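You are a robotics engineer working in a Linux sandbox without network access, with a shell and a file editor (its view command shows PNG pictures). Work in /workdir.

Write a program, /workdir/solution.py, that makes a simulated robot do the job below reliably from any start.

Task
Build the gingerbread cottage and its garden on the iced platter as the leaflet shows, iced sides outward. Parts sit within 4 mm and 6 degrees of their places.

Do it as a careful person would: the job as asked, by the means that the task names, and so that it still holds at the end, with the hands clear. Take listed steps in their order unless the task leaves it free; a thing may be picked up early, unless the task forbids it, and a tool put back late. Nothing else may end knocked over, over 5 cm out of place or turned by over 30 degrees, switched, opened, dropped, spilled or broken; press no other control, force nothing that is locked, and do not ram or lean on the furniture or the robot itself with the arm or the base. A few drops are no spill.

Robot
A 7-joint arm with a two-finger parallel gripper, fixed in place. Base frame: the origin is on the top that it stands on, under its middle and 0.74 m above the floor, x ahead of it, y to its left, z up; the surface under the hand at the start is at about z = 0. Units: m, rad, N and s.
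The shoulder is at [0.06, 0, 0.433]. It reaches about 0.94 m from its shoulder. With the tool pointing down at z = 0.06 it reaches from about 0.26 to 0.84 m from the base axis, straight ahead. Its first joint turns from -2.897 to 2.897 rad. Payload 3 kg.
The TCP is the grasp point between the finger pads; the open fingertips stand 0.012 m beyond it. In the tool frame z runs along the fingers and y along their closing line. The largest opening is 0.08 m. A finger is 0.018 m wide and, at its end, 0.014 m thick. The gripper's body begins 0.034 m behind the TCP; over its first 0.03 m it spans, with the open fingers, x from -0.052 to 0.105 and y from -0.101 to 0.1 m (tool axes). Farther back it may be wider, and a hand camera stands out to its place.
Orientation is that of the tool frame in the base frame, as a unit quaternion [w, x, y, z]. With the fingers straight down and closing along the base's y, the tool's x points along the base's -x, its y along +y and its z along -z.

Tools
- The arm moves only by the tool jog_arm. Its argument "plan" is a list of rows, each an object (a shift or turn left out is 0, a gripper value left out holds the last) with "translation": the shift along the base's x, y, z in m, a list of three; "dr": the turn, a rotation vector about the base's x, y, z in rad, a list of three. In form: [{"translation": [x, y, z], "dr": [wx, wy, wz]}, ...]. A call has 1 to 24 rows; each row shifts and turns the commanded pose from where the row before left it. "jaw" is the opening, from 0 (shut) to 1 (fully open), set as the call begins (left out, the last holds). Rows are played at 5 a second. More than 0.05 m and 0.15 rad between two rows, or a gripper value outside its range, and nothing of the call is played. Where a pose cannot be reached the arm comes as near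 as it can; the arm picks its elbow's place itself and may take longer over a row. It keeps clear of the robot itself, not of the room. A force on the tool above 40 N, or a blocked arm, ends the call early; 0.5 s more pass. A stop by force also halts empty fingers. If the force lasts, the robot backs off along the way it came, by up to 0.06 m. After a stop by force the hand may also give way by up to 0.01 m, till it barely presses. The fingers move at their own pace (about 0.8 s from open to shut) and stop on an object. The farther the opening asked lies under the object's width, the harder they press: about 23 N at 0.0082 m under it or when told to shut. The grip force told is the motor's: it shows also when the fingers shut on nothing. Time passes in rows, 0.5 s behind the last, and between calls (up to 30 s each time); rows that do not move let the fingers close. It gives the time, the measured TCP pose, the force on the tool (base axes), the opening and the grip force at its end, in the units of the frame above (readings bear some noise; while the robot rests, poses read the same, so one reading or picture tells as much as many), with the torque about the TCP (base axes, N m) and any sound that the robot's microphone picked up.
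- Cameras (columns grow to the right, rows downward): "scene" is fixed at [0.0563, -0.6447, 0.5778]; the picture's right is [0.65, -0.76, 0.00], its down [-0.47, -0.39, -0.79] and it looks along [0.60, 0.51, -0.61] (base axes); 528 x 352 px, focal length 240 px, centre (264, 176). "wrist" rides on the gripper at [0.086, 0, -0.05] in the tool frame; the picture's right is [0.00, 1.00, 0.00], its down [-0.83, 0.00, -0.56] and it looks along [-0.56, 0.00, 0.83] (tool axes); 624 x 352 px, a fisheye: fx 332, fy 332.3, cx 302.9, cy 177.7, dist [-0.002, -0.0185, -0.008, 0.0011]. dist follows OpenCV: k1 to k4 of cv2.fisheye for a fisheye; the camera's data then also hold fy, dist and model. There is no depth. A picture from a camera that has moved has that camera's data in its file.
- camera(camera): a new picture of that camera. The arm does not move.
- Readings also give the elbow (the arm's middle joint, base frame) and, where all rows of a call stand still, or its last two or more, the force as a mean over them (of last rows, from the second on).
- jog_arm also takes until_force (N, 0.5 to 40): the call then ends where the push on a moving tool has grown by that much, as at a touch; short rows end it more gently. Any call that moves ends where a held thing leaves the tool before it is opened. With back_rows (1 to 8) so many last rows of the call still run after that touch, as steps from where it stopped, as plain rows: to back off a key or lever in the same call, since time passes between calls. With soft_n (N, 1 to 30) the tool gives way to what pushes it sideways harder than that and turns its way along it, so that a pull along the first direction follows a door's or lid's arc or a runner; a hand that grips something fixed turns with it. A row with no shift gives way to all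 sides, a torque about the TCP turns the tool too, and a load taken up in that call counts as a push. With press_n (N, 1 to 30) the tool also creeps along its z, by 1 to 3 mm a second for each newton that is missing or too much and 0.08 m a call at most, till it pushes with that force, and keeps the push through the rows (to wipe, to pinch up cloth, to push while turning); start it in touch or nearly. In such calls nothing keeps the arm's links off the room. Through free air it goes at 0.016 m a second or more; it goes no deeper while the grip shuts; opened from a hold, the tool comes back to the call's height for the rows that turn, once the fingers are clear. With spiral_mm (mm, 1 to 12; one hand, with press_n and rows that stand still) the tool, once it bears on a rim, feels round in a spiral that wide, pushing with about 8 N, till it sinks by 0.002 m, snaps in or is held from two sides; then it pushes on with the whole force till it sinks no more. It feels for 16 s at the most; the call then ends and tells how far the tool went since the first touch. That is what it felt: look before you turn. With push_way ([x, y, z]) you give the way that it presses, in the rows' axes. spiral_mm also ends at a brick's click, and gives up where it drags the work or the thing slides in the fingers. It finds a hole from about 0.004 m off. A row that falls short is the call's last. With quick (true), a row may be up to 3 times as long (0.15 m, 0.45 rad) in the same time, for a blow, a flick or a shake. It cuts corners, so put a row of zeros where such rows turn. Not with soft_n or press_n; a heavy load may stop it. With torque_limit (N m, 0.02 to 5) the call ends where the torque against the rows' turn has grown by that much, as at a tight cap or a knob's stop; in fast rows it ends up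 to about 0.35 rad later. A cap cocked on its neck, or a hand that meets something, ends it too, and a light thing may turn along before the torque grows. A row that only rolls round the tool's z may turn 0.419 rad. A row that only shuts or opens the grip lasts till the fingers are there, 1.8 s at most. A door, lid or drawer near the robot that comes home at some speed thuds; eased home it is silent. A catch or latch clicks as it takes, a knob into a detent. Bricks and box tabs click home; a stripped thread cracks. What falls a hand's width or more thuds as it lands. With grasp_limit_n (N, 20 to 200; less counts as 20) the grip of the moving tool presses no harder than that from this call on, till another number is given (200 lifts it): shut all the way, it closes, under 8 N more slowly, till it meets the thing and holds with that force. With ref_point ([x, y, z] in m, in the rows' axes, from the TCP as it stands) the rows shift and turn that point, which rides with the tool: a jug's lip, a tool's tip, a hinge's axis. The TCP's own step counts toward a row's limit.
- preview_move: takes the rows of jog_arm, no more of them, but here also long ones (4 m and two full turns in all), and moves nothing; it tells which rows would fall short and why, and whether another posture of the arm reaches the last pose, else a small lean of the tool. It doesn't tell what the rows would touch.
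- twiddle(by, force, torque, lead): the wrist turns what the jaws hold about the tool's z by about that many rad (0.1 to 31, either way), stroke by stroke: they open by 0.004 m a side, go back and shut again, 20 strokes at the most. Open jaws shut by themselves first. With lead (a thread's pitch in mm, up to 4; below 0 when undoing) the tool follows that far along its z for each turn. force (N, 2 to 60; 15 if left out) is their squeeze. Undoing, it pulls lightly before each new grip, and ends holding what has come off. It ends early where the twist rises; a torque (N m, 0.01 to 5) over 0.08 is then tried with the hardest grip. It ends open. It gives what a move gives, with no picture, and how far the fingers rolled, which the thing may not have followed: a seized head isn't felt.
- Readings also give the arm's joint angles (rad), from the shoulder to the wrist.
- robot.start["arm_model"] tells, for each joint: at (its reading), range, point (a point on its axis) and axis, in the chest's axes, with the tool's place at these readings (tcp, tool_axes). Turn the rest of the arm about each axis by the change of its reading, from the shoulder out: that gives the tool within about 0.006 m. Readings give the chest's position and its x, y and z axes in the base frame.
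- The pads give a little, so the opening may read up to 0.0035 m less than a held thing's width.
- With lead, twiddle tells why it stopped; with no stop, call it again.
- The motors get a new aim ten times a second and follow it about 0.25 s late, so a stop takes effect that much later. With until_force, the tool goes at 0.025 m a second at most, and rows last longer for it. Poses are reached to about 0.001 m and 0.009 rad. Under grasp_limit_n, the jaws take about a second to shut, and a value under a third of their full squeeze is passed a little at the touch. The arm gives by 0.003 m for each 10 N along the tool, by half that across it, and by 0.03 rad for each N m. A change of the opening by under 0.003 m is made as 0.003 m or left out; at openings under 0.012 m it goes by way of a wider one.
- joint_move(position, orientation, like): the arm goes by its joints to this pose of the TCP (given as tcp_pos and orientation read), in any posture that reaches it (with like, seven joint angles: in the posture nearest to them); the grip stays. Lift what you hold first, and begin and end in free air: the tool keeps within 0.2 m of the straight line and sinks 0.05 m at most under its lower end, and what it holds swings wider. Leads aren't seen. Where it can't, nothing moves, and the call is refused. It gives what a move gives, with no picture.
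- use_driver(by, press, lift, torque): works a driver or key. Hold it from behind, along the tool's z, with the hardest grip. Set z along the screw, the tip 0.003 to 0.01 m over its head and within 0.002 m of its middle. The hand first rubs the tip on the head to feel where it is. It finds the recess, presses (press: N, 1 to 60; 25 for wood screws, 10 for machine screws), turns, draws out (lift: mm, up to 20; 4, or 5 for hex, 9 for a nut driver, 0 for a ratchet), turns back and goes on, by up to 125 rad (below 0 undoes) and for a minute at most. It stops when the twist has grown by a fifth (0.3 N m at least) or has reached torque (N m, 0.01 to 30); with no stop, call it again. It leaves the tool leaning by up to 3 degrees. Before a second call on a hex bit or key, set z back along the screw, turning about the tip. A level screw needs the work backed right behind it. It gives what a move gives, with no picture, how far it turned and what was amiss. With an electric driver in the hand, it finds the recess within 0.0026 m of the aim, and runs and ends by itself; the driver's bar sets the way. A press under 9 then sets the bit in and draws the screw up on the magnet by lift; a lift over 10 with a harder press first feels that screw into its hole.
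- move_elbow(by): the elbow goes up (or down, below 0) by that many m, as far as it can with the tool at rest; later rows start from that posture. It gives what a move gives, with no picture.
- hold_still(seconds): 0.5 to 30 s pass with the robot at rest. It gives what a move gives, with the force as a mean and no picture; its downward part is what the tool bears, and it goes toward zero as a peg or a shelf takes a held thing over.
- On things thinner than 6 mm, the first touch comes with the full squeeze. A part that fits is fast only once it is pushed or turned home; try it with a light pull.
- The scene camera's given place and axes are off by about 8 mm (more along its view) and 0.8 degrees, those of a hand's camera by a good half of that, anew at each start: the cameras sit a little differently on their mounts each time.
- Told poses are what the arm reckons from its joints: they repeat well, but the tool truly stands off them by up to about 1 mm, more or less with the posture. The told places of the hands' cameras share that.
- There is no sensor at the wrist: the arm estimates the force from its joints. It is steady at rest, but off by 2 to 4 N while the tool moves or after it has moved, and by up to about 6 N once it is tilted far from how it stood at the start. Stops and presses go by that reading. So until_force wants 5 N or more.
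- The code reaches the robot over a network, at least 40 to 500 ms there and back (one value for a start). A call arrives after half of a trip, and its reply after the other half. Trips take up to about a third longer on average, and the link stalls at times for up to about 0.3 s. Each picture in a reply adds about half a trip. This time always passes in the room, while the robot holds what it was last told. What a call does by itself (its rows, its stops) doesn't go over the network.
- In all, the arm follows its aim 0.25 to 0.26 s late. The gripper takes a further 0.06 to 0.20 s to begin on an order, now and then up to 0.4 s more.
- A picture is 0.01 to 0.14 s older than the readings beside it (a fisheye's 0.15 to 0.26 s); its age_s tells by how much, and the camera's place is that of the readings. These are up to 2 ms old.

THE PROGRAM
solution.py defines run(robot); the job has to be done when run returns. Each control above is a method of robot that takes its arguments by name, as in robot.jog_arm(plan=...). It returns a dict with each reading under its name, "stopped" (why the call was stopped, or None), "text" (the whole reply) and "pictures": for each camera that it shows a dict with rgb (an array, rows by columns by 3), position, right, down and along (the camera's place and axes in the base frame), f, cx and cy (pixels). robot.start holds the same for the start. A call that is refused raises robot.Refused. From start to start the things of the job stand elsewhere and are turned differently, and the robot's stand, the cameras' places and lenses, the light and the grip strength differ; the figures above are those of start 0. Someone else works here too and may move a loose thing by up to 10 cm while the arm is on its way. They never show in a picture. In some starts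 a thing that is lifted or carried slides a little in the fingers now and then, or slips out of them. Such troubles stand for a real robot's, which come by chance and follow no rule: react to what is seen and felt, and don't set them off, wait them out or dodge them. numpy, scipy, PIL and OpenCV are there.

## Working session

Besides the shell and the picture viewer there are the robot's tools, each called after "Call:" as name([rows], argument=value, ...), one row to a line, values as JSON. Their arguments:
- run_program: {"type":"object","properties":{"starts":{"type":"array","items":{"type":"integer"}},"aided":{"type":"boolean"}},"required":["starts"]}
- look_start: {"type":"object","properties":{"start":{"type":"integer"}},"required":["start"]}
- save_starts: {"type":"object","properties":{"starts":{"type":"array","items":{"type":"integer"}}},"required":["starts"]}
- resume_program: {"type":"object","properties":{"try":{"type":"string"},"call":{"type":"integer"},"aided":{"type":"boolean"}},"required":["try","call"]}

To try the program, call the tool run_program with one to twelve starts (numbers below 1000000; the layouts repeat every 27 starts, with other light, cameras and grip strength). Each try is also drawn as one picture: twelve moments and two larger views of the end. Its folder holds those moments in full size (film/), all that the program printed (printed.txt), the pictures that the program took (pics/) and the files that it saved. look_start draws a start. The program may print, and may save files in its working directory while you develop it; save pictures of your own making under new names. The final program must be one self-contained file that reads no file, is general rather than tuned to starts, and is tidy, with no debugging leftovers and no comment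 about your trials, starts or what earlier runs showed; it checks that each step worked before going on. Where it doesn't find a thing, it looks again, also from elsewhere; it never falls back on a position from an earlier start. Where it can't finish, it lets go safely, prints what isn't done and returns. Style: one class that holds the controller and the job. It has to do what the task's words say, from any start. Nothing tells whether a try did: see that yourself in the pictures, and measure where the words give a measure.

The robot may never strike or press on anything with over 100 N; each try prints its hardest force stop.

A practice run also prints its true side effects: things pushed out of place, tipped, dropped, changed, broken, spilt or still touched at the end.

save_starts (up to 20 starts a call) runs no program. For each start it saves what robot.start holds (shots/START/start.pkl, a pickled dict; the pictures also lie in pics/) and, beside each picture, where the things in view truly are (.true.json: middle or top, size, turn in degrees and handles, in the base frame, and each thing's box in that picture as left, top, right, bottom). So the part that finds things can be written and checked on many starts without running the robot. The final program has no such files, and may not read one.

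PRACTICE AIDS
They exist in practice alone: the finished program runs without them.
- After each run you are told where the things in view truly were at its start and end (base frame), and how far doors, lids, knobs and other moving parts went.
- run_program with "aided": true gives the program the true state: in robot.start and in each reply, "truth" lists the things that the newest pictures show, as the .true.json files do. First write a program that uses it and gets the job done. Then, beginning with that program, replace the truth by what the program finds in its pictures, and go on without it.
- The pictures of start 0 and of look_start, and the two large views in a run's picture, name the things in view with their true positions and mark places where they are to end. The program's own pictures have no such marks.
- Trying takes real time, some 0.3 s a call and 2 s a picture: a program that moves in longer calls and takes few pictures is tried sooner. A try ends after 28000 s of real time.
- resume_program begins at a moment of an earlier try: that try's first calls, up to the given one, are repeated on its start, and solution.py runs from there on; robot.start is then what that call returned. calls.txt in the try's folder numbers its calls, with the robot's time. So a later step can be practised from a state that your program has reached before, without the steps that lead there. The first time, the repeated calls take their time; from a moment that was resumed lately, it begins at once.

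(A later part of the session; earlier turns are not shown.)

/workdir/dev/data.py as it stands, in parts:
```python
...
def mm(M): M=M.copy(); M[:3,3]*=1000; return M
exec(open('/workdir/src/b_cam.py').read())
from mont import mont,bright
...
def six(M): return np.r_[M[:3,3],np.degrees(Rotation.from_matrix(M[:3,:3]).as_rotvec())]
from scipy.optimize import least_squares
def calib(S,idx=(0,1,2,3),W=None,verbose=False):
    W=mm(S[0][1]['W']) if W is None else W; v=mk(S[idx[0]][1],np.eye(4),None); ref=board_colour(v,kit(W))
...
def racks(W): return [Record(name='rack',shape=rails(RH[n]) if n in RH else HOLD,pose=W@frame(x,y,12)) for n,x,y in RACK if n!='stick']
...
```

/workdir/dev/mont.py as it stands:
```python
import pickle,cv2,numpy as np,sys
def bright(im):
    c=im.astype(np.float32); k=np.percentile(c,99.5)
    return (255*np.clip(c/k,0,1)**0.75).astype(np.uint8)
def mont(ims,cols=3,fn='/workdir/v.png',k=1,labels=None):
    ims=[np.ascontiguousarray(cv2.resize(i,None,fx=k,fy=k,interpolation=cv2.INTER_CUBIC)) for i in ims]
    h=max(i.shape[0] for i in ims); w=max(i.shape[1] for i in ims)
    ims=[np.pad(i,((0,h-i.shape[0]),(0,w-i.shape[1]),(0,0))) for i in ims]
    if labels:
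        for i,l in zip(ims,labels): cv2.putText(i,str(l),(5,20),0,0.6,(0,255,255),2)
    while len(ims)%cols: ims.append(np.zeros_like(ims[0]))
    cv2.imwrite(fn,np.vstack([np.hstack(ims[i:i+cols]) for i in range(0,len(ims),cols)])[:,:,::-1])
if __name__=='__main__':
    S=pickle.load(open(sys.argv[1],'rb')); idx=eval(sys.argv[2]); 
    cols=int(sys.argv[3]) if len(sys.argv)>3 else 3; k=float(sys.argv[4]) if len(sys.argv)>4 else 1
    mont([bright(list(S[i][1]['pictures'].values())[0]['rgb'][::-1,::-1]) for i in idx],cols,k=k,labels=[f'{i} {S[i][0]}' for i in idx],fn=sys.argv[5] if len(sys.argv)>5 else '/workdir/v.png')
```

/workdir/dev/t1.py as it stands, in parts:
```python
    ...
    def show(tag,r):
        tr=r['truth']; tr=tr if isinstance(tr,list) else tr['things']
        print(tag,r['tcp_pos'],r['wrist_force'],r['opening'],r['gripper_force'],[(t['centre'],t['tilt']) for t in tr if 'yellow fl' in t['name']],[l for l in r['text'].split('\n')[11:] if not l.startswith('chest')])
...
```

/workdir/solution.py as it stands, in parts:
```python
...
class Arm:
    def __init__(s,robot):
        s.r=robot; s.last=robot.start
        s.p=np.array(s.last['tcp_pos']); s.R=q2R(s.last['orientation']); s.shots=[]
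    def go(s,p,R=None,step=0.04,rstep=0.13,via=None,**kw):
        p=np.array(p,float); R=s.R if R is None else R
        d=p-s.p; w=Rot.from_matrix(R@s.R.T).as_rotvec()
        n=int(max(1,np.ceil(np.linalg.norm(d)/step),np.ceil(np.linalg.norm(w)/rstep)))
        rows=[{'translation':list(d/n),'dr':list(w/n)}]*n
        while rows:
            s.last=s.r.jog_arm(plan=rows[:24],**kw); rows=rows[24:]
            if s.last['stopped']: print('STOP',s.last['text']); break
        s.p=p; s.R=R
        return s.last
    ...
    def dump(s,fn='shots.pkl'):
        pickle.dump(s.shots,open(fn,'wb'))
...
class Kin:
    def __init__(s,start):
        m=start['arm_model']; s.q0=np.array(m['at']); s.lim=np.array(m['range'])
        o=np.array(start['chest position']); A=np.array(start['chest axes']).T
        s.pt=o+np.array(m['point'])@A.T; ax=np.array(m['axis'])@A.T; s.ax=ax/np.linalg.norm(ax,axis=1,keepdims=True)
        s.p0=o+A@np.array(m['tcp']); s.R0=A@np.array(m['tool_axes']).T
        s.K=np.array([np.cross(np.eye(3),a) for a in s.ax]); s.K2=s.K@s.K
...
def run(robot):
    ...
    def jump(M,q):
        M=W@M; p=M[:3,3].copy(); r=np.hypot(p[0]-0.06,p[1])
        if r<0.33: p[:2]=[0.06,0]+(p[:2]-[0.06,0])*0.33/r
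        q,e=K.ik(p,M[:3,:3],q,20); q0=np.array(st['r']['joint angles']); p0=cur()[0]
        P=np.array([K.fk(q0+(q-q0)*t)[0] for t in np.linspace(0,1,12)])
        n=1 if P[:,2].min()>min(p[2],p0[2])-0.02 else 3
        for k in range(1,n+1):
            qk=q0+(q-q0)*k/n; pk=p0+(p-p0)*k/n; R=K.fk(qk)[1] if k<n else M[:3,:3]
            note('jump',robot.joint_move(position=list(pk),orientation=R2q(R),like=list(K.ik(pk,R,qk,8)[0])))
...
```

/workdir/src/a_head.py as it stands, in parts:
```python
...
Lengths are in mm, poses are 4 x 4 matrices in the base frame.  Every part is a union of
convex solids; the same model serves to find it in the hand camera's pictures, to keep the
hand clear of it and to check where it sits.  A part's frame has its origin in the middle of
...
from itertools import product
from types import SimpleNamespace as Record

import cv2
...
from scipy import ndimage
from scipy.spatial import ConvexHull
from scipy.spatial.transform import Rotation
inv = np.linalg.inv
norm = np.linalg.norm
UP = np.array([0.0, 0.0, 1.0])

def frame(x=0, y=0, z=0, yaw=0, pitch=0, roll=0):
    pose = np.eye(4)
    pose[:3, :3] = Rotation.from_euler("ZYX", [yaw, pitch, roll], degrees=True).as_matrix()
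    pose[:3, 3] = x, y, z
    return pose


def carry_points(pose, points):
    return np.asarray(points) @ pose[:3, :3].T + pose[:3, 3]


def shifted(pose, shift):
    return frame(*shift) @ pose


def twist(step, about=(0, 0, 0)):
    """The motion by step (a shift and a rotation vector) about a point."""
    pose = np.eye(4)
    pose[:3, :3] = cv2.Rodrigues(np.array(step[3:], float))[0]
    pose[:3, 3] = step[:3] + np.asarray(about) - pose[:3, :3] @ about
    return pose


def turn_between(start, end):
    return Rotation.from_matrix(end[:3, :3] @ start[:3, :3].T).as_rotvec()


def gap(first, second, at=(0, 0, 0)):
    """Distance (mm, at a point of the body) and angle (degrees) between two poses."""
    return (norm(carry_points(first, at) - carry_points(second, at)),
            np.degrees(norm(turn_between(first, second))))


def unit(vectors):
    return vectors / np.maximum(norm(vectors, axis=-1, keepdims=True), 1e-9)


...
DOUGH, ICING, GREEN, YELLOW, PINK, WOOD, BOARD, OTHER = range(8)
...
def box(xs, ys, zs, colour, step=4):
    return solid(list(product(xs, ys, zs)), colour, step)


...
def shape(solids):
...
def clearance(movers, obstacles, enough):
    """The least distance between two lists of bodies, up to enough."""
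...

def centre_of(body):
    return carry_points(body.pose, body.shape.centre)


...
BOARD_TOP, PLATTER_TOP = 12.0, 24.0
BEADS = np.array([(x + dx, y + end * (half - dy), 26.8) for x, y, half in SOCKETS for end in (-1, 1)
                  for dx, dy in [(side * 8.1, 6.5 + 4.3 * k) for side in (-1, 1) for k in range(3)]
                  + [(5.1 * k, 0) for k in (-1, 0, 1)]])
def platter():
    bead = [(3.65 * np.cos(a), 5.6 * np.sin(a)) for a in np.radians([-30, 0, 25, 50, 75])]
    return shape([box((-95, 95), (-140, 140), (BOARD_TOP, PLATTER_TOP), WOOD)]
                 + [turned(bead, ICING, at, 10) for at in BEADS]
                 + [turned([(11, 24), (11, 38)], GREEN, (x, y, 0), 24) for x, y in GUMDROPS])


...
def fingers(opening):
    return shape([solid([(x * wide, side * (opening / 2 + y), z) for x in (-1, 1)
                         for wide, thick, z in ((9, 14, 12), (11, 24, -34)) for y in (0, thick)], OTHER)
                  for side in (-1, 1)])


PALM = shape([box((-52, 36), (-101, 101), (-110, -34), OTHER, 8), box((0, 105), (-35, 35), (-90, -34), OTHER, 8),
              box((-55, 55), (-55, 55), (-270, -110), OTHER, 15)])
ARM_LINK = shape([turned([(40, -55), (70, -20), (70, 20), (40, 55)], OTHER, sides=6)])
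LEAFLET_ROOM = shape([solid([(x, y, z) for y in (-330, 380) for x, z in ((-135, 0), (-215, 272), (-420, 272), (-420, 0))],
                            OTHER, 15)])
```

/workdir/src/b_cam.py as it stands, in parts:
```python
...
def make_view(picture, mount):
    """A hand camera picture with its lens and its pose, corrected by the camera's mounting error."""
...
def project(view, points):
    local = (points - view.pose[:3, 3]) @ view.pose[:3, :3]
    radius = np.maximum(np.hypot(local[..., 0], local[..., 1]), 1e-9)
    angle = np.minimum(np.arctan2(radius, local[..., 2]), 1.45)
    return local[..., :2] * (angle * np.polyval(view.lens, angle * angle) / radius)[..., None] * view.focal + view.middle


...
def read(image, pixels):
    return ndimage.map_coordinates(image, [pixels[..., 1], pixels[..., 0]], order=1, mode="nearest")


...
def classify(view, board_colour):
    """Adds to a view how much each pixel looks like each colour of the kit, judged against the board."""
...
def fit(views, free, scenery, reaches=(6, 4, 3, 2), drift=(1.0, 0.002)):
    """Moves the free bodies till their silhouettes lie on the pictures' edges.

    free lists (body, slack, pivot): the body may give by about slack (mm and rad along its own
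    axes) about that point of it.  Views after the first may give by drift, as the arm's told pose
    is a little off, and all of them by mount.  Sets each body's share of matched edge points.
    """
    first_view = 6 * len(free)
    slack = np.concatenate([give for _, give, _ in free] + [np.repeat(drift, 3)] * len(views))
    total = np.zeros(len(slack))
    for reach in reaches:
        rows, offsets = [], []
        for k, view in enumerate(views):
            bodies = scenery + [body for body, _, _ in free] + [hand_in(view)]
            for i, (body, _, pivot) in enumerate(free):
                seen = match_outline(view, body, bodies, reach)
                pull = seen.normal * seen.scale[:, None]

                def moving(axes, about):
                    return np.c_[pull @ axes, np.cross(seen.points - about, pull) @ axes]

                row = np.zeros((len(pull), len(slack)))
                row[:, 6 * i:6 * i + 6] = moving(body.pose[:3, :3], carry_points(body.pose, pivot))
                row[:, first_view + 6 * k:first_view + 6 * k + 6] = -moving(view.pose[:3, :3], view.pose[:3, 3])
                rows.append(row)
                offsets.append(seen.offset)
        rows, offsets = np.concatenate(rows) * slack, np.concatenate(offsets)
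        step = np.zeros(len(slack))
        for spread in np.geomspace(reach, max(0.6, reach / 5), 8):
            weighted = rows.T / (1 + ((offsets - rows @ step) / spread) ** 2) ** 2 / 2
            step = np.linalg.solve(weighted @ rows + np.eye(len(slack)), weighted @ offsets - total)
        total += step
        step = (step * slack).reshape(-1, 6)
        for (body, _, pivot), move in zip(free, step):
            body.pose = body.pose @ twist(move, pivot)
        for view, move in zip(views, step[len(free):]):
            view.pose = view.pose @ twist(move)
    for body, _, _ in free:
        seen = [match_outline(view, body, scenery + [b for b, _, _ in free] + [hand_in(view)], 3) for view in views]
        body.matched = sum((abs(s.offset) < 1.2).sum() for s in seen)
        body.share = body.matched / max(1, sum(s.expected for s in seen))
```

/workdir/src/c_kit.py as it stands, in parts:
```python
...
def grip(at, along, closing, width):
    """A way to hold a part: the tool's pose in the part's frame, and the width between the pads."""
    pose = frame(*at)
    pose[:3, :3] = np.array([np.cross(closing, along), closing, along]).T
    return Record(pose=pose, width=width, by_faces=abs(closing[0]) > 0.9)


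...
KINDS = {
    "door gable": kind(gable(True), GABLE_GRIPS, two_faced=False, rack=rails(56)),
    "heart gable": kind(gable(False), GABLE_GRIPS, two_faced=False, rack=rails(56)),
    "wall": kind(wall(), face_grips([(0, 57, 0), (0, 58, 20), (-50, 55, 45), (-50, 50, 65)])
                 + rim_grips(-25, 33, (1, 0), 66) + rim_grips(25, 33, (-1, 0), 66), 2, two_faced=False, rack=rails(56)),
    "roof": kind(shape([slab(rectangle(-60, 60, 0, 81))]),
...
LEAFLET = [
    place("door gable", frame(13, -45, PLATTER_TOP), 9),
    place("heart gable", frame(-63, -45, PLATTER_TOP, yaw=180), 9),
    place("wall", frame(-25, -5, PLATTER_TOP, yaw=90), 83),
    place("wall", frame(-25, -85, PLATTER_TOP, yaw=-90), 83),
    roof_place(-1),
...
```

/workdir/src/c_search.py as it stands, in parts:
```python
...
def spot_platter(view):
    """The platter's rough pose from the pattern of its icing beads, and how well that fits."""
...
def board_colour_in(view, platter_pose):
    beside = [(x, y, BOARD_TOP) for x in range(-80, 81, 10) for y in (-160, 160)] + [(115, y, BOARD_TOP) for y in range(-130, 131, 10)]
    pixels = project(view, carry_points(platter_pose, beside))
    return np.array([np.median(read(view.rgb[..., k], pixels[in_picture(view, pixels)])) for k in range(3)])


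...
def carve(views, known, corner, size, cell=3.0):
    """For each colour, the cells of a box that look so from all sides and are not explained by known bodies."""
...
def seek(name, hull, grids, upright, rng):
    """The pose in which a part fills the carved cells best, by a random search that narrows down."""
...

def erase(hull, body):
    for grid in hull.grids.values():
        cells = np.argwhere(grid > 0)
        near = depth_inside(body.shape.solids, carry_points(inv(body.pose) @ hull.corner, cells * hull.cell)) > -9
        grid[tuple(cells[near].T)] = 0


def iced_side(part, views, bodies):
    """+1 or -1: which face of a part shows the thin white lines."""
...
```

```bash
cd /workdir/src; cat > d_class.py <<'E'


# ---------------------------------------------------------------- the controller and the job

class Dropped(Exception):
    """The held part has left the fingers."""


class Stuck(Exception):
    """A move or a grip did not work out; the step may be tried again."""


FIXED = np.zeros(6)
LOOSE = np.array([4, 4, 4, 0.07, 0.07, 0.07])
COMFORT = 520.0  # distance from the shoulder's axis at which the hand turns most freely


class CottageBuilder:
    def __init__(self, robot):
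        self.robot = robot
        self.rng = np.random.default_rng(0)
        self.mount = np.eye(4)  # the hand camera's true pose in its told frame
        self.arm_error = np.eye(4)  # takes the told pose of the tool to its true one, hereabouts
        self.platter = self.held = self.board_colour = None
        self.furniture, self.racks, self.parts = [], [], []
        start, model = robot.start, robot.start["arm_model"]
        chest = frame(*np.array(start["chest position"]) * 1000)
        chest[:3, :3] = np.array(start["chest axes"]).T
        self.home_joints, self.limits = np.array(model["at"]), np.array(model["range"])
        self.pivots = carry_points(chest, np.array(model["point"]) * 1000)
        self.axes = unit(np.array(model["axis"]) @ chest[:3, :3].T)
        self.crosses = np.array([np.cross(np.eye(3), axis) for axis in self.axes])
        self.home_tool = frame(*np.array(model["tcp"]) * 1000)
        self.home_tool[:3, :3] = np.array(model["tool_axes"]).T
        self.home_tool = chest @ self.home_tool
        self.note(start)
        self.camera_to_tool = inv(make_view(start["pictures"]["wrist"], self.mount).told) @ self.told

    # ------------------------------------------------------------ the arm's geometry

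    def forward(self, joints):
        """The tool's pose, and a point on and the direction of each joint's axis."""
        angles = (joints - self.home_joints)[:, None, None]
        turns = np.eye(3) + np.sin(angles) * self.crosses + (1 - np.cos(angles)) * self.crosses @ self.crosses
        link, points, axes = np.eye(4), np.empty((7, 3)), np.empty((7, 3))
        for i in range(7):
            points[i], axes[i] = link[:3, :3] @ self.pivots[i] + link[:3, 3], link[:3, :3] @ self.axes[i]
            link[:3, :3] = link[:3, :3] @ turns[i]
            link[:3, 3] = points[i] - link[:3, :3] @ self.pivots[i]
        return link @ self.home_tool, points, axes

    def inverse(self, pose, joints):
        """Joint angles near the given ones for a pose, and how far they keep from their limits (rad)."""
        low, high = self.limits.T
        for count in range(60):
            tool, points, axes = self.forward(joints)
            error = np.r_[(pose[:3, 3] - tool[:3, 3]) / 1000, 0.3 * cv2.Rodrigues(pose[:3, :3] @ tool[:3, :3].T)[0].ravel()]
            jacobian = np.r_[np.cross(axes, tool[:3, 3] - points).T / 1000, 0.3 * axes.T]
            pseudo = jacobian.T @ inv(jacobian @ jacobian.T + 1e-4 * np.eye(6))
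            ease = -0.6 * ((2 * joints - low - high) / (high - low)) ** 7 - 0.1 * joints * (np.arange(7) == 2)
            step = pseudo @ error + (ease - pseudo @ jacobian @ ease) * (count < 50)
            if abs(step).max() < 1e-3:
                break
            joints = np.clip(joints + step * min(1, 0.4 / abs(step).max()), low, high)
        elbow_bend = joints[3] - 0.47
        return joints, min((joints - low).min(), (high - joints).min(), elbow_bend) if norm(error) < 1e-3 else -1

    def posture(self, pose):
        heading = np.arctan2(pose[1, 3], pose[0, 3] - self.pivots[0, 0])
        return max((self.inverse(pose, np.array([heading, 0.3, 0, 2, 0, 0.8, roll])) for roll in (-2.6, -0.8, 1)),
                   key=lambda found: found[1])

    def reachable(self, pose, spare=0.08):
        joints, margin = self.posture(pose)
        return margin > spare and self.arm_room(joints) > 5

    # ------------------------------------------------------------ keeping clear

    def scenery(self, without=None):
        return self.furniture + self.racks + [p for p in self.parts if p.found and p is not self.held and p is not without]

    def obstacles(self, without=None):
        return self.scenery(without) + ([Record(shape=LEAFLET_ROOM, pose=self.platter.pose)] if self.platter else [])

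    def room(self, tool, enough, opening=None, without=None):
        """How far the hand at that pose, with what it holds, is from everything else (up to enough)."""
        movers = [Record(shape=fingers(round(opening or self.opening)), pose=tool), Record(shape=PALM, pose=tool)]
        if self.held:
            movers.append(Record(shape=self.held.shape, pose=tool @ self.held.in_hand))
        return clearance(movers, self.obstacles(without), enough)

    def arm_room(self, joints):
        points = self.forward(joints)[1]
        links = [Record(shape=ARM_LINK, pose=frame(*(points[5] + (points[3] - points[5]) * k))) for k in (0, 0.25, 0.5)]
        return clearance(links, self.obstacles(), 20)

    def route(self, start, goal, spin=0.0):
        """Poses from start to goal, turning by about spin, and no higher than it takes to clear everything."""
        swing = Rotation.from_rotvec(turn_between(start, goal))
        yaw = 2 * np.arctan2(*swing.as_quat()[2:])
        yaw += 2 * np.pi * np.round((spin - yaw) / (2 * np.pi))
        lean = (Rotation.from_rotvec(-yaw * UP) * swing).as_rotvec()
        count = int(max(1, np.ceil(max(norm(goal[:2, 3] - start[:2, 3]) / 15, abs(yaw) / 0.12, norm(lean) / 0.1))))
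        margin = 9 if self.held else 12
        poses = []
        for share in np.linspace(0, 1, count + 1):
            pose = twist(np.r_[0, 0, 0, share * yaw * UP]) @ twist(np.r_[0, 0, 0, share * lean]) @ start
            pose[:3, 3] = np.r_[(start + share * (goal - start))[:2, 3], min(start[2, 3], goal[2, 3])]
            while (room := self.room(pose, margin)) < margin:
                pose[2, 3] += max(3, margin - room)
            poses.append(pose)
        heights = ndimage.maximum_filter1d([pose[2, 3] for pose in poses], 3)
        heights[0], heights[-1] = max(heights[0], start[2, 3]), max(heights[-1], goal[2, 3])
        heights = np.minimum(np.maximum.accumulate(heights), np.maximum.accumulate(heights[::-1])[::-1])
        for pose, height in zip(poses, heights):
            pose[2, 3] = height
        return poses + [goal]

    # ------------------------------------------------------------ moving

    def note(self, reply):
        self.told = frame(*np.array(reply["tcp_pos"]) * 1000)
        self.told[:3, :3] = Rotation.from_quat(np.roll(reply["orientation"], -1)).as_matrix()
        self.joints, self.opening = np.array(reply["joint angles"]), reply["opening"] * 1000

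    @property
    def tool(self):
        return self.arm_error @ self.told

    def act(self, control, **arguments):
        """Runs a control of the robot; tells whether it ran to its end."""
        try:
            reply = control(**arguments)
        except self.robot.Refused as refusal:
            raise Stuck(str(refusal)) from refusal
        self.note(reply)
        if self.held and self.opening < self.held.grip.width - 4.5:
            self.held.pose, self.held.found, self.held = self.tool @ self.held.in_hand, False, None
            raise Dropped()
        return not reply["stopped"]

    def follow(self, poses, step=40, **options):
        """Takes the tool through the poses at up to step mm a row."""
        rows, at = [], self.told
        for pose in poses:
            pose = inv(self.arm_error) @ pose
            move = np.r_[pose[:3, 3] - at[:3, 3], turn_between(at, pose)]
            if abs(move).max() > 1e-6:
                count = int(np.ceil(max(norm(move[:3]) / step, norm(move[3:]) / min(0.14, step / 100))))
                rows += [{"translation": list(move[:3] / count / 1000), "dr": list(move[3:] / count)}] * count
            at = pose
        rows.append({})
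        return all(self.act(self.robot.jog_arm, plan=rows[i:i + 24], **options) for i in range(0, len(rows), 24))

    def settle(self, pose):
        """Goes to a nearby pose and takes up what is left of the way."""
        for _ in range(4):
            self.follow([pose], 10)
            distance, angle = gap(self.tool, pose)
            if distance < 0.3 and angle < 0.2:
                break

    def set_jaws(self, opening):
        if abs(min(opening, 80) - self.opening) > 3:
            self.act(self.robot.jog_arm, plan=[{}], jaw=min(1.0, opening / 80))

    def slide_to(self, goal, spin=0.0):
        self.follow(self.route(self.tool, goal, spin), 20 if self.held else 40)
        distance, angle = gap(self.tool, goal)
        return distance < 5 and angle < 3

    def perch(self, pose, joints, height):
        """A pose well above the given one that the same posture reaches, and its joint angles."""
        pose = shifted(pose, UP * max(0, height - pose[2, 3]))
        outward = pose[:2, 3] - self.pivots[0, :2]
        for radius in np.linspace(max(norm(outward), 330), COMFORT, 12):
            pose[:2, 3] = self.pivots[0, :2] + unit(outward) * radius
            found, margin = self.inverse(pose, joints)
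            if margin > 0.06:
                break
        return pose, found

    def swing_to(self, goal, joints):
        """Goes up, changes the arm's posture by its joints and comes down at the goal."""
        for height in range(230, 480, 40):
            (start, first), (end, last) = self.perch(self.tool, self.joints, height), self.perch(goal, joints, height)
            sweep = [self.forward(angles)[0] for angles in np.linspace(first, last, 13)]
            sinks = min(pose[2, 3] for pose in sweep) < min(start[2, 3], end[2, 3]) - 20
            for pose, point in zip(sweep, np.linspace(start[:3, 3], end[:3, 3], 13)) if sinks else ():
                pose[2, 3] = max(pose[2, 3], point[2])
            if min(self.room(pose, 35) for pose in sweep) >= 35:
                break
        if gap(self.tool, start)[0] > 5:
            self.slide_to(start)
        for i in (3, 6, 9, 12) if sinks else (12,):
            angles = self.inverse(sweep[i], first + (last - first) * i / 12)[0]
            pose = self.forward(angles)[0]
            self.act(self.robot.joint_move, position=list(pose[:3, 3] / 1000), like=list(angles),
                     orientation=list(np.roll(Rotation.from_matrix(pose[:3, :3]).as_quat(), 1)))
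        return self.slide_to(goal)

    def travel(self, goal):
        """Takes the hand to a pose in free air."""
        joints, margin = self.posture(goal)
        near, near_margin = self.inverse(goal, self.joints)
        if near_margin > min(0.25, margin - 0.05):
            joints = near
        change = joints - self.joints
        if (self.held or abs(change).max() < 0.8) and self.slide_to(goal, change[0] + change[2] - change[6]):
            return
        if not self.swing_to(goal, joints):
            raise Stuck("the hand did not get to where it should")

    # ------------------------------------------------------------ looking

    def look(self):
        view = make_view(self.robot.camera(camera="wrist")["pictures"]["wrist"], self.mount)
        view.fingers, view.to_tool = fingers(round(self.opening)), inv(view.pose) @ self.told
        return view if self.board_colour is None else classify(view, self.board_colour)

    def look_from(self, eye, target):
        """A picture of target from eye, or from as near to it as the arm gets."""
        outward = eye[:2] - self.pivots[0, :2]
        for pull in np.linspace(0, 1, 9):
            at = eye + np.r_[unit(outward) * (COMFORT - norm(outward)), 60] * pull
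            along, options = unit(target - at), []
            for heading in np.radians([0, 90, 180, 270]):
                right = unit(np.cross(self.platter.pose[:3, :2] @ [np.cos(heading), np.sin(heading)], along))
                camera = frame(*at)
                camera[:3, :3] = np.array([right, np.cross(along, right), along]).T
                tool = camera @ self.camera_to_tool
                if tool[2, 2] < -0.72 and self.room(tool, 25) >= 25 and self.reachable(tool, 0.2):
                    options.append((gap(self.tool, tool)[1], tool))
            if options:
                self.travel(min(options, key=lambda option: option[0])[1])
                break
        return self.look()

    def on_platter(self, *point):
        return carry_points(self.platter.pose, point)

    def find_platter(self):
        """Looks down from several places till the platter's beads show."""
        self.follow([shifted(self.tool, UP * max(0, 400 - self.tool[2, 3]))], jaw=0.3)
        for radius, heading in product((500, 380, 620), (10, 45, -25, 80, -60)):
            self.travel(frame(yaw=heading) @ frame(radius, 0, 420, pitch=205))
            view = self.look()
            score, pose = spot_platter(view)
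            if score > 0.35:
                colour = board_colour_in(view, pose)
                found = Record(shape=platter(), pose=pose)
                fit([classify(view, colour)], [(found, [8, 8, 8, 0.01, 0.01, 0.03])], [], (8, 5, 3, 2), (0, 0))
                if found.share > 0.4 and found.matched > 150:
                    self.platter, self.board_colour = found, colour
                    return
        raise Stuck("the iced platter was not found")

    def calibrate(self):
        """Finds how the camera sits on the hand, and the platter's exact pose, from views all round it."""
        rough = self.platter.pose
        rough = frame(*rough[:2, 3], 0, np.degrees(np.arctan2(rough[1, 0], rough[0, 0])))
        self.furniture = [self.platter, Record(shape=shape([box((-120, 200), (-390, 390), (0, BOARD_TOP), BOARD, 8)]), pose=rough),
                          Record(shape=shape([box((-600, 300), (-800, 800), (-40, 0), OTHER, 50)]), pose=rough)]
        beads, sightings, views = BEADS[::7], [], []
        for heading, lean, distance in ((0, 15, 270), (-90, 40, 220), (90, 40, 220), (180, 15, 220), (180, 45, 230)):
            camera = rough @ frame(10, 0, PLATTER_TOP, heading) @ frame(pitch=-lean) @ frame(z=distance, yaw=90, roll=180)
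            if not self.reachable(camera @ self.camera_to_tool):
                continue
            self.travel(camera @ self.camera_to_tool)
            view, seen = self.look(), Record(shape=self.platter.shape, pose=rough)
            fit([view], [(seen, [8, 8, 8, 0.02, 0.02, 0.02])], [], (20, 14, 10, 6, 4, 3, 2, 2), (0, 0))
            if seen.share > 0.55:
                views.append(view)
                sightings.append(carry_points(inv(view.told) @ seen.pose, beads))
        if len(views) < 3:
            raise Stuck("the platter was not seen well enough")

        def misfit(x):
            where = carry_points(rough @ twist(x[6:]), beads)
            return np.concatenate([(carry_points(view.told @ twist(x[:6]), seen) - where).ravel() / 2.5
                                   for view, seen in zip(views, sightings)]
                                  + [x / [5, 5, 5, 0.01, 0.01, 0.01, 50, 50, 0.5, 0.002, 0.002, 1]])

        x = least_squares(misfit, np.zeros(12), x_scale=np.repeat([1, 0.005, 1, 0.005], 3)).x
        self.mount = twist(x[:6])
        for body in self.furniture:
            body.pose = rough @ twist(x[6:])
        for view in views:
            view.pose, view.to_tool = view.told @ self.mount, inv(self.mount) @ view.to_tool
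        self.board_colour = board_colour_in(views[0], self.platter.pose)
        return [classify(view, self.board_colour) for view in views]

    def views_round(self, x, y, turn=0):
        """Pictures of a spot (in the platter's frame) from above and from four sides."""
        target = self.on_platter(x, y, 30)
        eyes = [frame(x, y, 0, turn) @ [dx, dy, z, 1] for dx, dy, z in
                ((-150, -60, 310), (-40, 130, 300), (0, 0, 340), (50, -130, 300), (160, 50, 280))]
        return [self.look_from(self.on_platter(*eye[:3]), target) for eye in eyes]

    def recognise(self, views, upright):
        """Gives the parts that are not yet found the poses in which the views show them."""
        corner, size = self.platter.pose @ frame(-200, -480, 2), (440, 960, 180)
        hull = carve(views, self.scenery(), corner, size)
        for body in self.scenery():
            if body in self.parts:
                erase(hull, body, 3)
        guesses, fresh = {}, []
        while missing := {part.name: part for part in self.parts if not part.found}:
            grids = {colour: ndimage.uniform_filter(grid, 2) for colour, grid in hull.grids.items()}
            guesses = {name: guesses.get(name) or seek(name, hull, grids, upright, self.rng) for name in missing}
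            name = max(guesses, key=lambda n: guesses[n][0])
            if guesses[name][0] < 0.3:
                break
            part = missing[name]
            part.pose, part.found = guesses[name][1], True
            fresh.append(part)
            erase(hull, part, 9)
            guesses = {n: (score, pose) for n, (score, pose) in guesses.items() if pose is not None
                       and norm(carry_points(pose, KINDS[n].shape.centre) - centre_of(part)) > 70}
        for part in fresh:
            fit(views, [(part, LOOSE * (1, 1, 1, not upright, not upright, 1))], self.scenery(part), drift=(0.3, 0.0005))
        for part in fresh:
            if not KINDS[part.name].two_faced and iced_side(part, views, self.scenery()) < 0:
                part.pose = part.pose @ frame(yaw=180)
        return fresh

    def survey(self, views):
        """Finds every part of the kit on the board."""
        self.parts = [Record(name=name, shape=sort.shape, pose=None, found=False, place=None, number=k)
                      for name, sort in KINDS.items() for k in range(sort.count)]
        for turn in (0, 90):
            views = views + self.views_round(40, 280, turn) + self.views_round(40, -280, turn)
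            for part in self.recognise(views, True):
                if KINDS[part.name].rack:
                    self.racks.append(Record(shape=KINDS[part.name].rack, pose=part.pose.copy(), name=part.name))
            self.recognise(views, False) if not all(part.found for part in self.parts) else None
            if all(part.found for part in self.parts):
                break

    def find_again(self, part):
        """Searches for a part round where it was last, and then all over the board."""
        self.set_jaws(25)
        last = (0, 0) if part.pose is None else carry_points(inv(self.platter.pose), centre_of(part))[:2]
        views = []
        for (x, y), turn in [(last, 0), (last, 90), ((40, 0), 0), ((40, 280), 0), ((40, -280), 0)]:
            views += self.views_round(x, y, turn)
            self.recognise(views, False)
            if part.found:
                return
        raise Stuck(f"the {part.name} was not found")

    def register(self, views, part=None):
        """Learns the arm's error hereabouts from the platter and what stands on it; with part, measures that too."""
        anchors = [self.platter] + [p for p in self.parts if p.place and p is not part]
        others = [body for body in self.scenery(part) if not any(body is anchor for anchor in anchors)]
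        if self.held:
            others.append(Record(shape=self.held.shape, pose=self.told @ self.held.in_hand))
        fit(views, [(body, FIXED) for body in anchors] + ([(part, LOOSE)] if part else []), others,
            (12, 8, 5, 3, 2, 2) if part else (6, 4, 3, 2))
        self.arm_error = views[-1].pose @ inv(views[-1].told @ self.mount)

    def measure(self, part, hold):
        """Measures a part's pose from both sides of where the hand takes it."""
        views = []
        for side in sorted((-55, 55), key=lambda y: gap(self.tool, part.pose @ hold.pose @ frame(y=y))[0]):
            for back, rise in ((55, 0), (55, 30), (80, 40), (60, 80), (100, 80)):
                pose = shifted(part.pose @ hold.pose @ frame(y=side, z=-back), UP * rise)
                if self.room(pose, 12) >= 12 and self.reachable(pose):
                    self.travel(pose)
                    views.append(self.look())
                    break
            else:
                views.append(self.look_from(centre_of(part) + 200 * UP + side * (part.pose @ hold.pose)[:3, 1], centre_of(part)))
        before = part.pose
        self.register(views, part)
        if part.share < 0.45:
            part.pose, part.found = before, False
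            raise Stuck(f"the {part.name} is not where it was")

    # ------------------------------------------------------------ picking and placing

    def can_hold(self, part, pose, hold, opening):
        """Whether the hand, that far open, gets to and away from the part at that pose."""
        tool = pose @ hold.pose
        return (tool[2, 2] < -0.3 and self.room(tool, 1, opening, part) > -0.5
                and all(self.room(tool @ frame(z=-back), 2, opening, part) > 0.5 for back in (15, 35))
                and self.reachable(tool) and self.reachable(tool @ frame(z=-35), 0.03))

    def plan(self, part, target):
        """A grip and the place and pose to take the part to: its own place, or a rack for a better grip."""
        sort = KINDS[part.name]
        holds = [hold for hold in sort.grips if self.can_hold(part, part.pose, hold, hold.width + 12)]
        goal = self.platter.pose @ target.pose
        options = [(hold, pose) for hold in holds for pose in [goal, goal @ frame(yaw=180)][:1 + sort.two_faced]]
        options.sort(key=lambda option: round(-(option[1] @ option[0].pose)[2, 2] - (part.pose @ option[0].pose)[2, 2], 1), reverse=True)
        for hold, pose in options:
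            if self.can_hold(part, pose, hold, hold.width + 8):
                return hold, Record(pose=pose, depth=target.depth, way=self.platter.pose[:3, :3] @ target.way, above=target.above)
        raise Stuck(f"no grip takes the {part.name} to its place")

    def pick(self, part, hold):
        tool = part.pose @ hold.pose
        wide = self.room(tool, 2, hold.width + 18, part) > 1
        self.set_jaws(hold.width + (18 if wide else 12))
        self.travel(tool @ frame(z=-35))
        self.follow([tool], 5, until_force=10)
        if gap(self.tool, tool)[0] < 3:
            self.settle(tool)
            self.act(self.robot.jog_arm, plan=[{}] * 3, jaw=0, grasp_limit_n=20)
        if not -4.5 < self.opening - hold.width < 3:
            self.let_go(hold.width + 12)
            raise Stuck(f"the fingers did not close on the {part.name}")
        off = inv(self.tool) @ part.pose @ hold.pose
        part.in_hand = frame(off[0, 3], 0, off[2, 3], pitch=np.degrees(np.arctan2(off[0, 2], off[2, 2]))) @ inv(hold.pose)
        part.grip, part.place, self.held = hold, None, part
        part.first_view = self.look()
        lift = 6
        while lift < 100 and clearance([Record(shape=part.shape, pose=shifted(part.pose, UP * lift))], self.obstacles(), 5) < 5:
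            lift += 2
        self.follow([shifted(self.tool, UP * lift)], 5)

    def let_go(self, opening):
        self.held = None
        self.act(self.robot.jog_arm, plan=[{}] * 2, jaw=min(1.0, opening / 80))
        self.follow([self.tool @ frame(z=-35)], 8)

    def put(self, part, goal):
        """Lowers the held part into the goal and lets go of it; tells whether it went home."""
        landing = goal.pose @ frame(*goal.above)
        self.travel(shifted(landing, goal.way * (goal.depth + 11)) @ inv(part.in_hand))
        for nudge in (0, 0, 1.3, -1.3):
            self.register([self.look()])
            tool = landing @ frame(y=nudge) @ inv(part.in_hand)
            self.settle(shifted(tool, goal.way * (goal.depth + 3)))
            if goal.depth < 20 or self.follow([shifted(tool, goal.way * 10)], 3, until_force=10):
                self.follow([tool], 2, until_force=10)
            if (self.tool - tool)[:3, 3] @ goal.way < 2:
                break
            self.follow([shifted(tool, goal.way * (goal.depth + 11))], 8)
        else:
            return False
        if goal.above.any():
            self.follow([goal.pose @ inv(part.in_hand)], 1, until_force=6)
        part.pose = self.tool @ part.in_hand
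        self.let_go(part.grip.width + 8)
        return True

    def sits(self, part, target):
        goal = self.platter.pose @ target.pose
        errors = [gap(part.pose, pose, part.shape.centre) for pose in [goal, goal @ frame(yaw=180)][:1 + KINDS[part.name].two_faced]]
        return any(distance < 3 and angle < 4 for distance, angle in errors)

    def do_step(self, target):
        """Brings a part to one of the leaflet's places and checks that it sits there."""
        part = min((p for p in self.parts if p.name == target.name and not p.place),
                   key=lambda p: norm(centre_of(p)[:2]) if p.found else np.inf)
        for _ in range(8):
            try:
                if not part.found:
                    self.find_again(part)
                hold, goal = self.plan(part, target)
                self.measure(part, hold)
                self.pick(part, hold)
                if not self.put(part, goal):
                    raise SystemExit("jam")
                self.measure(part, hold)
                if self.sits(part, target):
                    part.place = target
                    return
            except (Dropped, Stuck) as trouble:
                if self.held:
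                    raise
                reason = trouble
        raise Stuck(f"the {target.name} does not sit in its place")

    def build(self):
        try:
            self.find_platter()
            self.survey(self.calibrate())
            for target in LEAFLET:
                self.do_step(target)
        except Stuck as trouble:
            print("Not done:", trouble)
        self.follow([shifted(self.tool, UP * 80)])
E
python3 - <<'E'
s=open('b_cam.py').read()
s=s.replace("[give for _, give, _ in free]","[give for _, give in free]").replace("[body for body, _, _ in free]","[body for body, _ in free]").replace("for i, (body, _, pivot) in enumerate(free)","for i, (body, _) in enumerate(free)").replace("carry_points(body.pose, pivot)","centre_of(body)").replace("for (body, _, pivot), move","for (body, _), move").replace("twist(move, pivot)","twist(move, body.shape.centre)").replace("for body, _, _ in free:","for body, _ in free:").replace("[b for b, _, _ in free]","[b for b, _ in free]")
open('b_cam.py','w').write(s)
s=open('c_search.py').read()
s=s.replace("def erase(hull, body):","def erase(hull, body, margin):").replace("> -9\n","> -margin\n")
open('c_search.py','w').write(s)
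s=open('a_head.py').read()
s=s.replace("from scipy.spatial import ConvexHull","from scipy.optimize import least_squares\nfrom scipy.spatial import ConvexHull")
s=s.replace("from types import SimpleNamespace as Record\n","")
s=s.replace("def frame(",'''class Record:
    """A bundle of named values."""

    def __init__(self, **values):
        self.__dict__.update(values)


def frame(''',1)
open('a_head.py','w').write(s)
E
cat > e_run.py <<'E'


def run(robot):
    CottageBuilder(robot).build()
E
cat > e_dev.py <<'E'


import pickle, time, traceback
class Proxy:
    def __init__(s, r):
        s.r = r; s.start = r.start; s.Refused = r.Refused; s.n = 0; s.t = 0; s.truth = {}; s.last = r.start
        s.f = open('log.txt', 'w'); s.calls = open('calls.pkl', 'wb'); s.b = None; pickle.dump(('start', {}, r.start), s.calls)
    def log(s, *a):
        print(f'[{s.n} {s.t:.0f}]', *a, file=s.f, flush=True)
    def __getattr__(s, name):
        def call(**k):
            s.n += 1
            try: r = getattr(s.r, name)(**k)
            except s.r.Refused as e:
                s.log('REFUSED', name, str(e)[:200]); pickle.dump((name, k, str(e)), s.calls); raise
            pickle.dump((name, k, r), s.calls); s.calls.flush(); s.t = r.get('t', s.t); s.last = r
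            if r['stopped'] or 'heard' in r['text']: s.log('STOP', name, (r['stopped'] or '')[:130], r.get('wrist_force'), [l for l in r['text'].split('\n') if 'heard' in l])
            return r
        return call
def six(M): return np.round(np.r_[M[:3, 3], np.degrees(Rotation.from_matrix(M[:3, :3]).as_rotvec())], 1)
class Dev(CottageBuilder):
    def rel(s, M): return six(inv(s.platter.pose) @ M)
    def true(s, part):
        tr = s.robot.last.get('truth')
        if not tr: return ''
        tr = tr if isinstance(tr, list) else tr['things']
        c = [t for t in tr if all(w in t['name'] for w in part.name.split())]
        if not c: return ''
        t = min(c, key=lambda t: norm(np.array(t['centre']) * 1000 - centre_of(part)))
        return f"true {np.round(carry_points(inv(s.platter.pose), np.array(t['centre']) * 1000))} y{t['yaw']} t{t['tilt']}"
    def calibrate(s):
        r = super().calibrate(); s.robot.log('cal', len(r), six(s.mount), six(s.platter.pose), s.board_colour); return r
    def recognise(s, views, upright):
        t = time.time(); r = super().recognise(views, upright)
        for p in r: s.robot.log(' found', p.name, s.rel(p.pose), p.matched, round(p.share, 2), s.true(p))
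        s.robot.log('recognise', len(views), upright, round(time.time() - t, 1)); return r
    def plan(s, part, target):
        t = time.time(); h, g = super().plan(part, target); s.robot.log('plan', part.name, 'grip', np.round(h.pose[:3, 3]), np.round(h.pose[:3, 2], 2), h.pose[:3, 1], 'goal', s.rel(g.pose), round(time.time() - t, 1)); return h, g
    def measure(s, part, hold):
        P = part.pose
        try: super().measure(part, hold)
        finally: s.robot.log(' meas', part.name, s.rel(part.pose), 'd', six(inv(P) @ part.pose), part.matched, round(part.share, 2), 'arm', np.round((s.tool - s.told)[:3, 3], 1), s.true(part))
    def swing_to(s, goal, joints):
        if s.held: s.robot.log(' SWING with part')
        return super().swing_to(goal, joints)
    def let_go(s, opening):
        p = s.held
        if p: s.robot.log(' release', s.rel(p.pose), s.robot.last.get('wrist_force'), 'arm', np.round((s.tool - s.told)[:3, 3], 1), s.platter.matched, s.true(p))
        super().let_go(opening)
def run(robot):
    np.set_printoptions(suppress=True, linewidth=200); t = time.time(); P = Proxy(robot); b = Dev(P)
    try: b.build()
    except BaseException: P.log(traceback.format_exc()); print('EXC')
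    P.log('end', round(time.time() - t))
E
cat > mk.sh <<'E'
cd /workdir/src; cat a_head.py b_cam.py c_kit.py c_search.py d_class.py > ../dev/lib.py; cat ../dev/lib.py ${1:-e_dev.py} $2 > ../solution.py; python3 -c "import ast;ast.parse(open('/workdir/solution.py').read())"
E
sh mk.sh; cd ../dev; cat > t7.py <<'E'
import sys,pickle,time
exec(open('../solution.py').read())
np.set_printoptions(precision=2,suppress=True,linewidth=200)
LAYS={0:(520,235,0),1:(420,335,0),2:(520,185,0),4:(498.5,-95.5,-45),9:(470,285,0),22:(470,235,0)}
RACK=[('door gable',-5,-285),('heart gable',-85,-285),('wall',0,250),('wall',80,250),('roof',80,-285),('roof',160,-285),('candy stick',165,0),('forked tree',-85,210),('arched tree',-85,315),('fence',160,210),('fence',160,315),('yellow lollipop',0,360),('pink lollipop',80,360)]
def world(s):
    b=CottageBuilder(Record(start=pickle.load(open('../shots/0/start.pkl','rb')))); x,y,a=LAYS[s]; W=frame(x,y,0,a)
    b.platter=Record(shape=platter(),pose=W); b.furniture=[b.platter,Record(shape=shape([box((-120,200),(-390,390),(0,12),BOARD,8)]),pose=W),Record(shape=shape([box((-600,300),(-800,800),(-40,0),OTHER,50)]),pose=W)]
    b.parts=[Record(name=n,shape=KINDS[n].shape,pose=W@frame(x,y,21 if 'stick' in n else 12),found=True,place=None) for n,x,y in RACK]
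    b.racks=[Record(shape=KINDS[p.name].rack,pose=p.pose.copy(),name=p.name) for p in b.parts if KINDS[p.name].rack]
    return b,W
if __name__=='__main__':
  for s in LAYS:
    b,W=world(s); t=time.time(); out=[]
    for tg in LEAFLET:
        p=min((p for p in b.parts if p.name==tg.name and not p.place),key=lambda p:norm(centre_of(p)[:2]))
        try: h,g=b.plan(p,tg); out.append(f"{p.name[:4]}({h.pose[1,3]:.0f},{np.degrees(np.arcsin(h.pose[1,2])):.0f},{h.pose[0,1]:.0f})r{gap(p.pose,g.pose)[1]:.0f} {b.posture(p.pose@h.pose)[1]:.1f}/{b.posture(g.pose@h.pose)[1]:.1f}")
        except Stuck: out.append(p.name+' NONE')
        p.pose=W@tg.pose; p.place=tg
    print(s,round(time.time()-t),' '.join(out))
E
python3 t7.py
```

```text
0 7 door(0,0,1)r0 0.6/0.7 heart gable NONE wall NONE wall NONE roof(0,0,1)r98 0.9/0.9 roof(-59,30,1)r98 0.8/1.0 cand(0,0,1)r90 0.6/0.6 forked tree NONE arch(0,0,0)r90 0.5/0.9 fence NONE fenc(-20,28,1)r0 0.3/1.0 yell(0,0,1)r0 0.2/0.5 pink(0,15,1)r180 0.1/0.9
1 7 door(0,0,1)r0 0.3/0.6 heart gable NONE wall NONE wall NONE roof(0,0,1)r98 0.6/0.9 roof(-59,30,1)r98 0.9/0.9 cand(0,0,1)r90 0.5/0.5 forked tree NONE arch(0,0,0)r90 0.4/0.9 fence NONE fenc(-20,28,1)r0 0.3/0.8 yell(0,0,1)r0 0.2/0.4 pink(0,15,-1)r180 0.2/0.4
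2 7 door(0,0,1)r0 0.6/0.7 heart gable NONE wall NONE wall NONE roof(0,0,1)r98 0.9/0.8 roof(-59,30,1)r98 0.8/1.0 cand(0,0,1)r90 0.6/0.5 forked tree NONE arch(0,0,0)r90 0.7/1.0 fence NONE fenc(-20,28,1)r0 0.4/1.0 yell(0,0,1)r0 0.2/0.6 pink(0,0,-1)r0 0.5/1.0
4 7 door(0,0,1)r0 0.4/0.6 heart gable NONE wall NONE wall NONE roof(0,0,1)r98 0.6/0.7 roof(-59,30,1)r98 1.0/0.9 cand(0,0,1)r90 0.7/0.3 forked tree NONE arch(0,0,0)r90 0.7/1.0 fence NONE fenc(-20,28,1)r0 0.5/0.8 yell(0,0,1)r0 0.4/0.6 pink(0,0,1)r0 0.2/0.5
9 7 door(0,0,1)r0 0.4/0.6 heart gable NONE wall NONE wall NONE roof(0,0,1)r98 0.7/0.9 roof(-59,30,1)r98 0.9/1.0 cand(0,0,1)r90 0.6/0.5 forked tree NONE arch(0,0,0)r90 0.5/0.9 fence NONE fenc(-20,28,1)r0 0.3/0.9 yell(0,0,1)r0 0.2/0.5 pink(0,15,-1)r180 0.4/0.3
22 7 door(0,0,1)r0 0.4/0.6 heart gable NONE wall NONE wall NONE roof(0,0,1)r98 0.7/0.8 roof(-59,30,1)r98 0.9/1.0 cand(0,0,1)r90 0.6/0.4 forked tree NONE arch(0,0,0)r90 0.7/1.0 fence NONE fenc(-20,28,1)r0 0.4/0.9 yell(0,0,1)r0 0.3/0.6 pink(0,0,1)r0 0.1/0.5
```

```bash
cd /workdir/dev; ls ../runs/010_start3/film | head -20; cat > t8.py <<'E'
from t7 import *
import json,glob
from mont import bright,mont
ims=[]
for s in(10,13):
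    st=pickle.load(open(f'../shots/{s}/start.pkl','rb')); v=make_view(st['pictures']['wrist'],np.eye(4))
    d=json.load(open(glob.glob(f'../shots/{s}/pics/*wrist*.true.json')[0])); d=d if isinstance(d,list) else d['things']
    t=[t for t in d if 'leaflet' in t['name']][0]; L=frame(t['centre'][0]*1000,t['centre'][1]*1000,0,t['yaw']-90); im=bright(v.rgb).copy()
    for x,z,c in((96.5,0,(255,0,0)),(96.5-134,265,(0,255,0)),(96.5-80,265,(0,0,255)),(-96.5,0,(255,255,0))):
        for p in project(v,carry_points(L,[(x,y,z) for y in range(-210,211,10)])): cv2.circle(im,tuple(np.round(p).astype(int)),1,c,-1)
    ims.append(im)
f=sorted(glob.glob('../runs/010_start3/film/*'))
ims+=[cv2.resize(cv2.imread(f[k])[:,:,::-1],(624,416)) for k in(3,9)]
mont(ims,2)
E
python3 t8.py
```

```text
00_0s.png
01_22s.png
02_48s.png
03_74s.png
04_99s.png
05_126s.png
06_152s.png
07_190s.png
08_239s.png
09_299s.png
10_371s.png
11_442s.png
```

View /workdir/v.png

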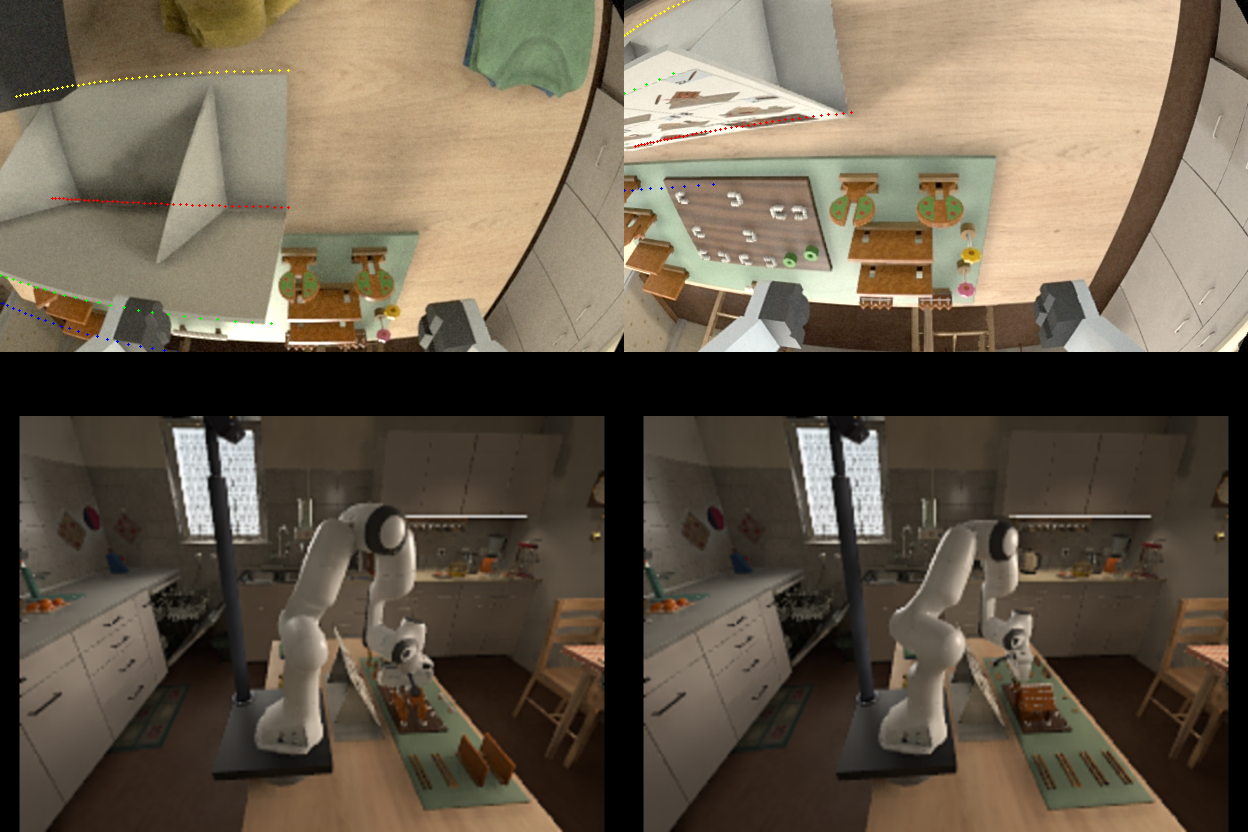

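```bash
cd /workdir/dev; python3 - <<'E'
import json,glob,numpy as np
from lib import *
out=set()
for s in range(27):
    T=[]
    for f in glob.glob(f'../shots/{s}/pics/*.true.json'):
        d=json.load(open(f)); T+=d if isinstance(d,list) else d['things']
    l=[t for t in T if 'leaflet' in t['name']]; p=[t for t in T if 'platter' in t['name']]
    if not(l and p): continue
    F=lambda t:frame(t['centre'][0]*1000,t['centre'][1]*1000,0,t['yaw']-90)
    out.add(tuple(np.round(carry_points(inv(F(p[0]))@F(l[0]),[(96.5,-210,0),(96.5,210,0)])[:,:2].ravel()).astype(int).tolist()))
print(out)
E
cd ../src; sed -i 's/for y in (-330, 380) for x, z in ((-135, 0), (-215, 272), (-420, 272), (-420, 0))/for y in (-300, 350) for x, z in ((-128, 0), (-262, 268), (-420, 268), (-420, 0))/' a_head.py; sh mk.sh; cd ../dev; python3 t7.py
```

```text
{(-161, -240, -183, 180), (-171, -100, -164, 320), (-186, -206, -157, 213), (-172, -160, -187, 260), (-176, -165, -176, 255), (-191, -235, -155, 184), (-177, -163, -169, 257), (-190, -149, -168, 271), (-164, -217, -142, 203), (-183, -170, -176, 250), (-146, -144, -146, 276), (-144, -169, -159, 251), (-164, -87, -142, 333), (-144, -193, -159, 227), (-141, -185, -163, 235), (-167, -180, -167, 240), (-161, -285, -154, 135), (-176, -174, -191, 246)}
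0 8 door(0,0,1)r0 0.6/0.7 hear(0,0,1)r180 0.4/0.5 wall NONE wall NONE roof(0,0,1)r98 0.9/0.9 roof(-59,30,1)r98 0.8/1.0 cand(0,0,1)r90 0.6/0.6 fork(-16,0,1)r0 0.5/0.5 arch(-16,0,1)r90 0.4/0.9 fence NONE fenc(-20,28,1)r0 0.3/1.0 yell(0,0,1)r0 0.2/0.5 pink(0,15,1)r180 0.1/0.9
1 8 door(0,0,1)r0 0.3/0.6 hear(0,0,1)r180 0.4/0.4 wall NONE wall NONE roof(0,0,1)r98 0.6/0.9 roof(-59,30,1)r98 0.9/0.9 cand(0,0,1)r90 0.5/0.5 fork(-16,0,1)r0 0.6/0.6 arch(-16,0,1)r90 0.5/0.9 fence NONE fenc(-20,28,1)r0 0.3/0.8 yell(0,0,1)r0 0.2/0.4 pink(0,15,-1)r180 0.2/0.4
2 8 door(0,0,1)r0 0.6/0.7 hear(0,0,1)r180 0.4/0.4 wall NONE wall NONE roof(0,0,1)r98 0.9/0.8 roof(-59,30,1)r98 0.8/1.0 cand(0,0,1)r90 0.6/0.5 fork(-16,0,1)r0 0.5/0.6 arch(-16,0,1)r90 0.5/0.8 fence NONE fenc(-20,28,1)r0 0.4/1.0 yell(0,0,1)r0 0.2/0.6 pink(0,0,-1)r0 0.5/1.0
4 8 door(0,0,1)r0 0.4/0.6 hear(0,0,1)r180 0.2/0.3 wall NONE wall NONE roof(0,0,1)r98 0.6/0.7 roof(-59,30,1)r98 1.0/0.9 cand(0,0,1)r90 0.7/0.3 fork(-16,0,1)r0 0.6/0.5 arch(-16,0,1)r90 0.6/0.7 fence NONE fenc(-20,28,1)r0 0.5/0.8 yell(0,0,1)r0 0.4/0.6 pink(0,0,1)r0 0.2/0.5
9 8 door(0,0,1)r0 0.4/0.6 hear(0,0,1)r180 0.3/0.4 wall NONE wall NONE roof(0,0,1)r98 0.7/0.9 roof(-59,30,1)r98 0.9/1.0 cand(0,0,1)r90 0.6/0.5 fork(-16,0,1)r0 0.5/0.5 arch(-16,0,1)r90 0.5/0.9 fence NONE fenc(-20,28,1)r0 0.3/0.9 yell(0,0,1)r0 0.2/0.5 pink(0,15,-1)r180 0.4/0.3
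22 8 door(0,0,1)r0 0.4/0.6 hear(0,0,1)r180 0.3/0.4 wall NONE wall NONE roof(0,0,1)r98 0.7/0.8 roof(-59,30,1)r98 0.9/1.0 cand(0,0,1)r90 0.6/0.4 fork(-16,0,1)r0 0.6/0.5 arch(-16,0,1)r90 0.5/0.7 fence NONE fenc(-20,28,1)r0 0.4/0.9 yell(0,0,1)r0 0.3/0.6 pink(0,0,1)r0 0.1/0.5
```

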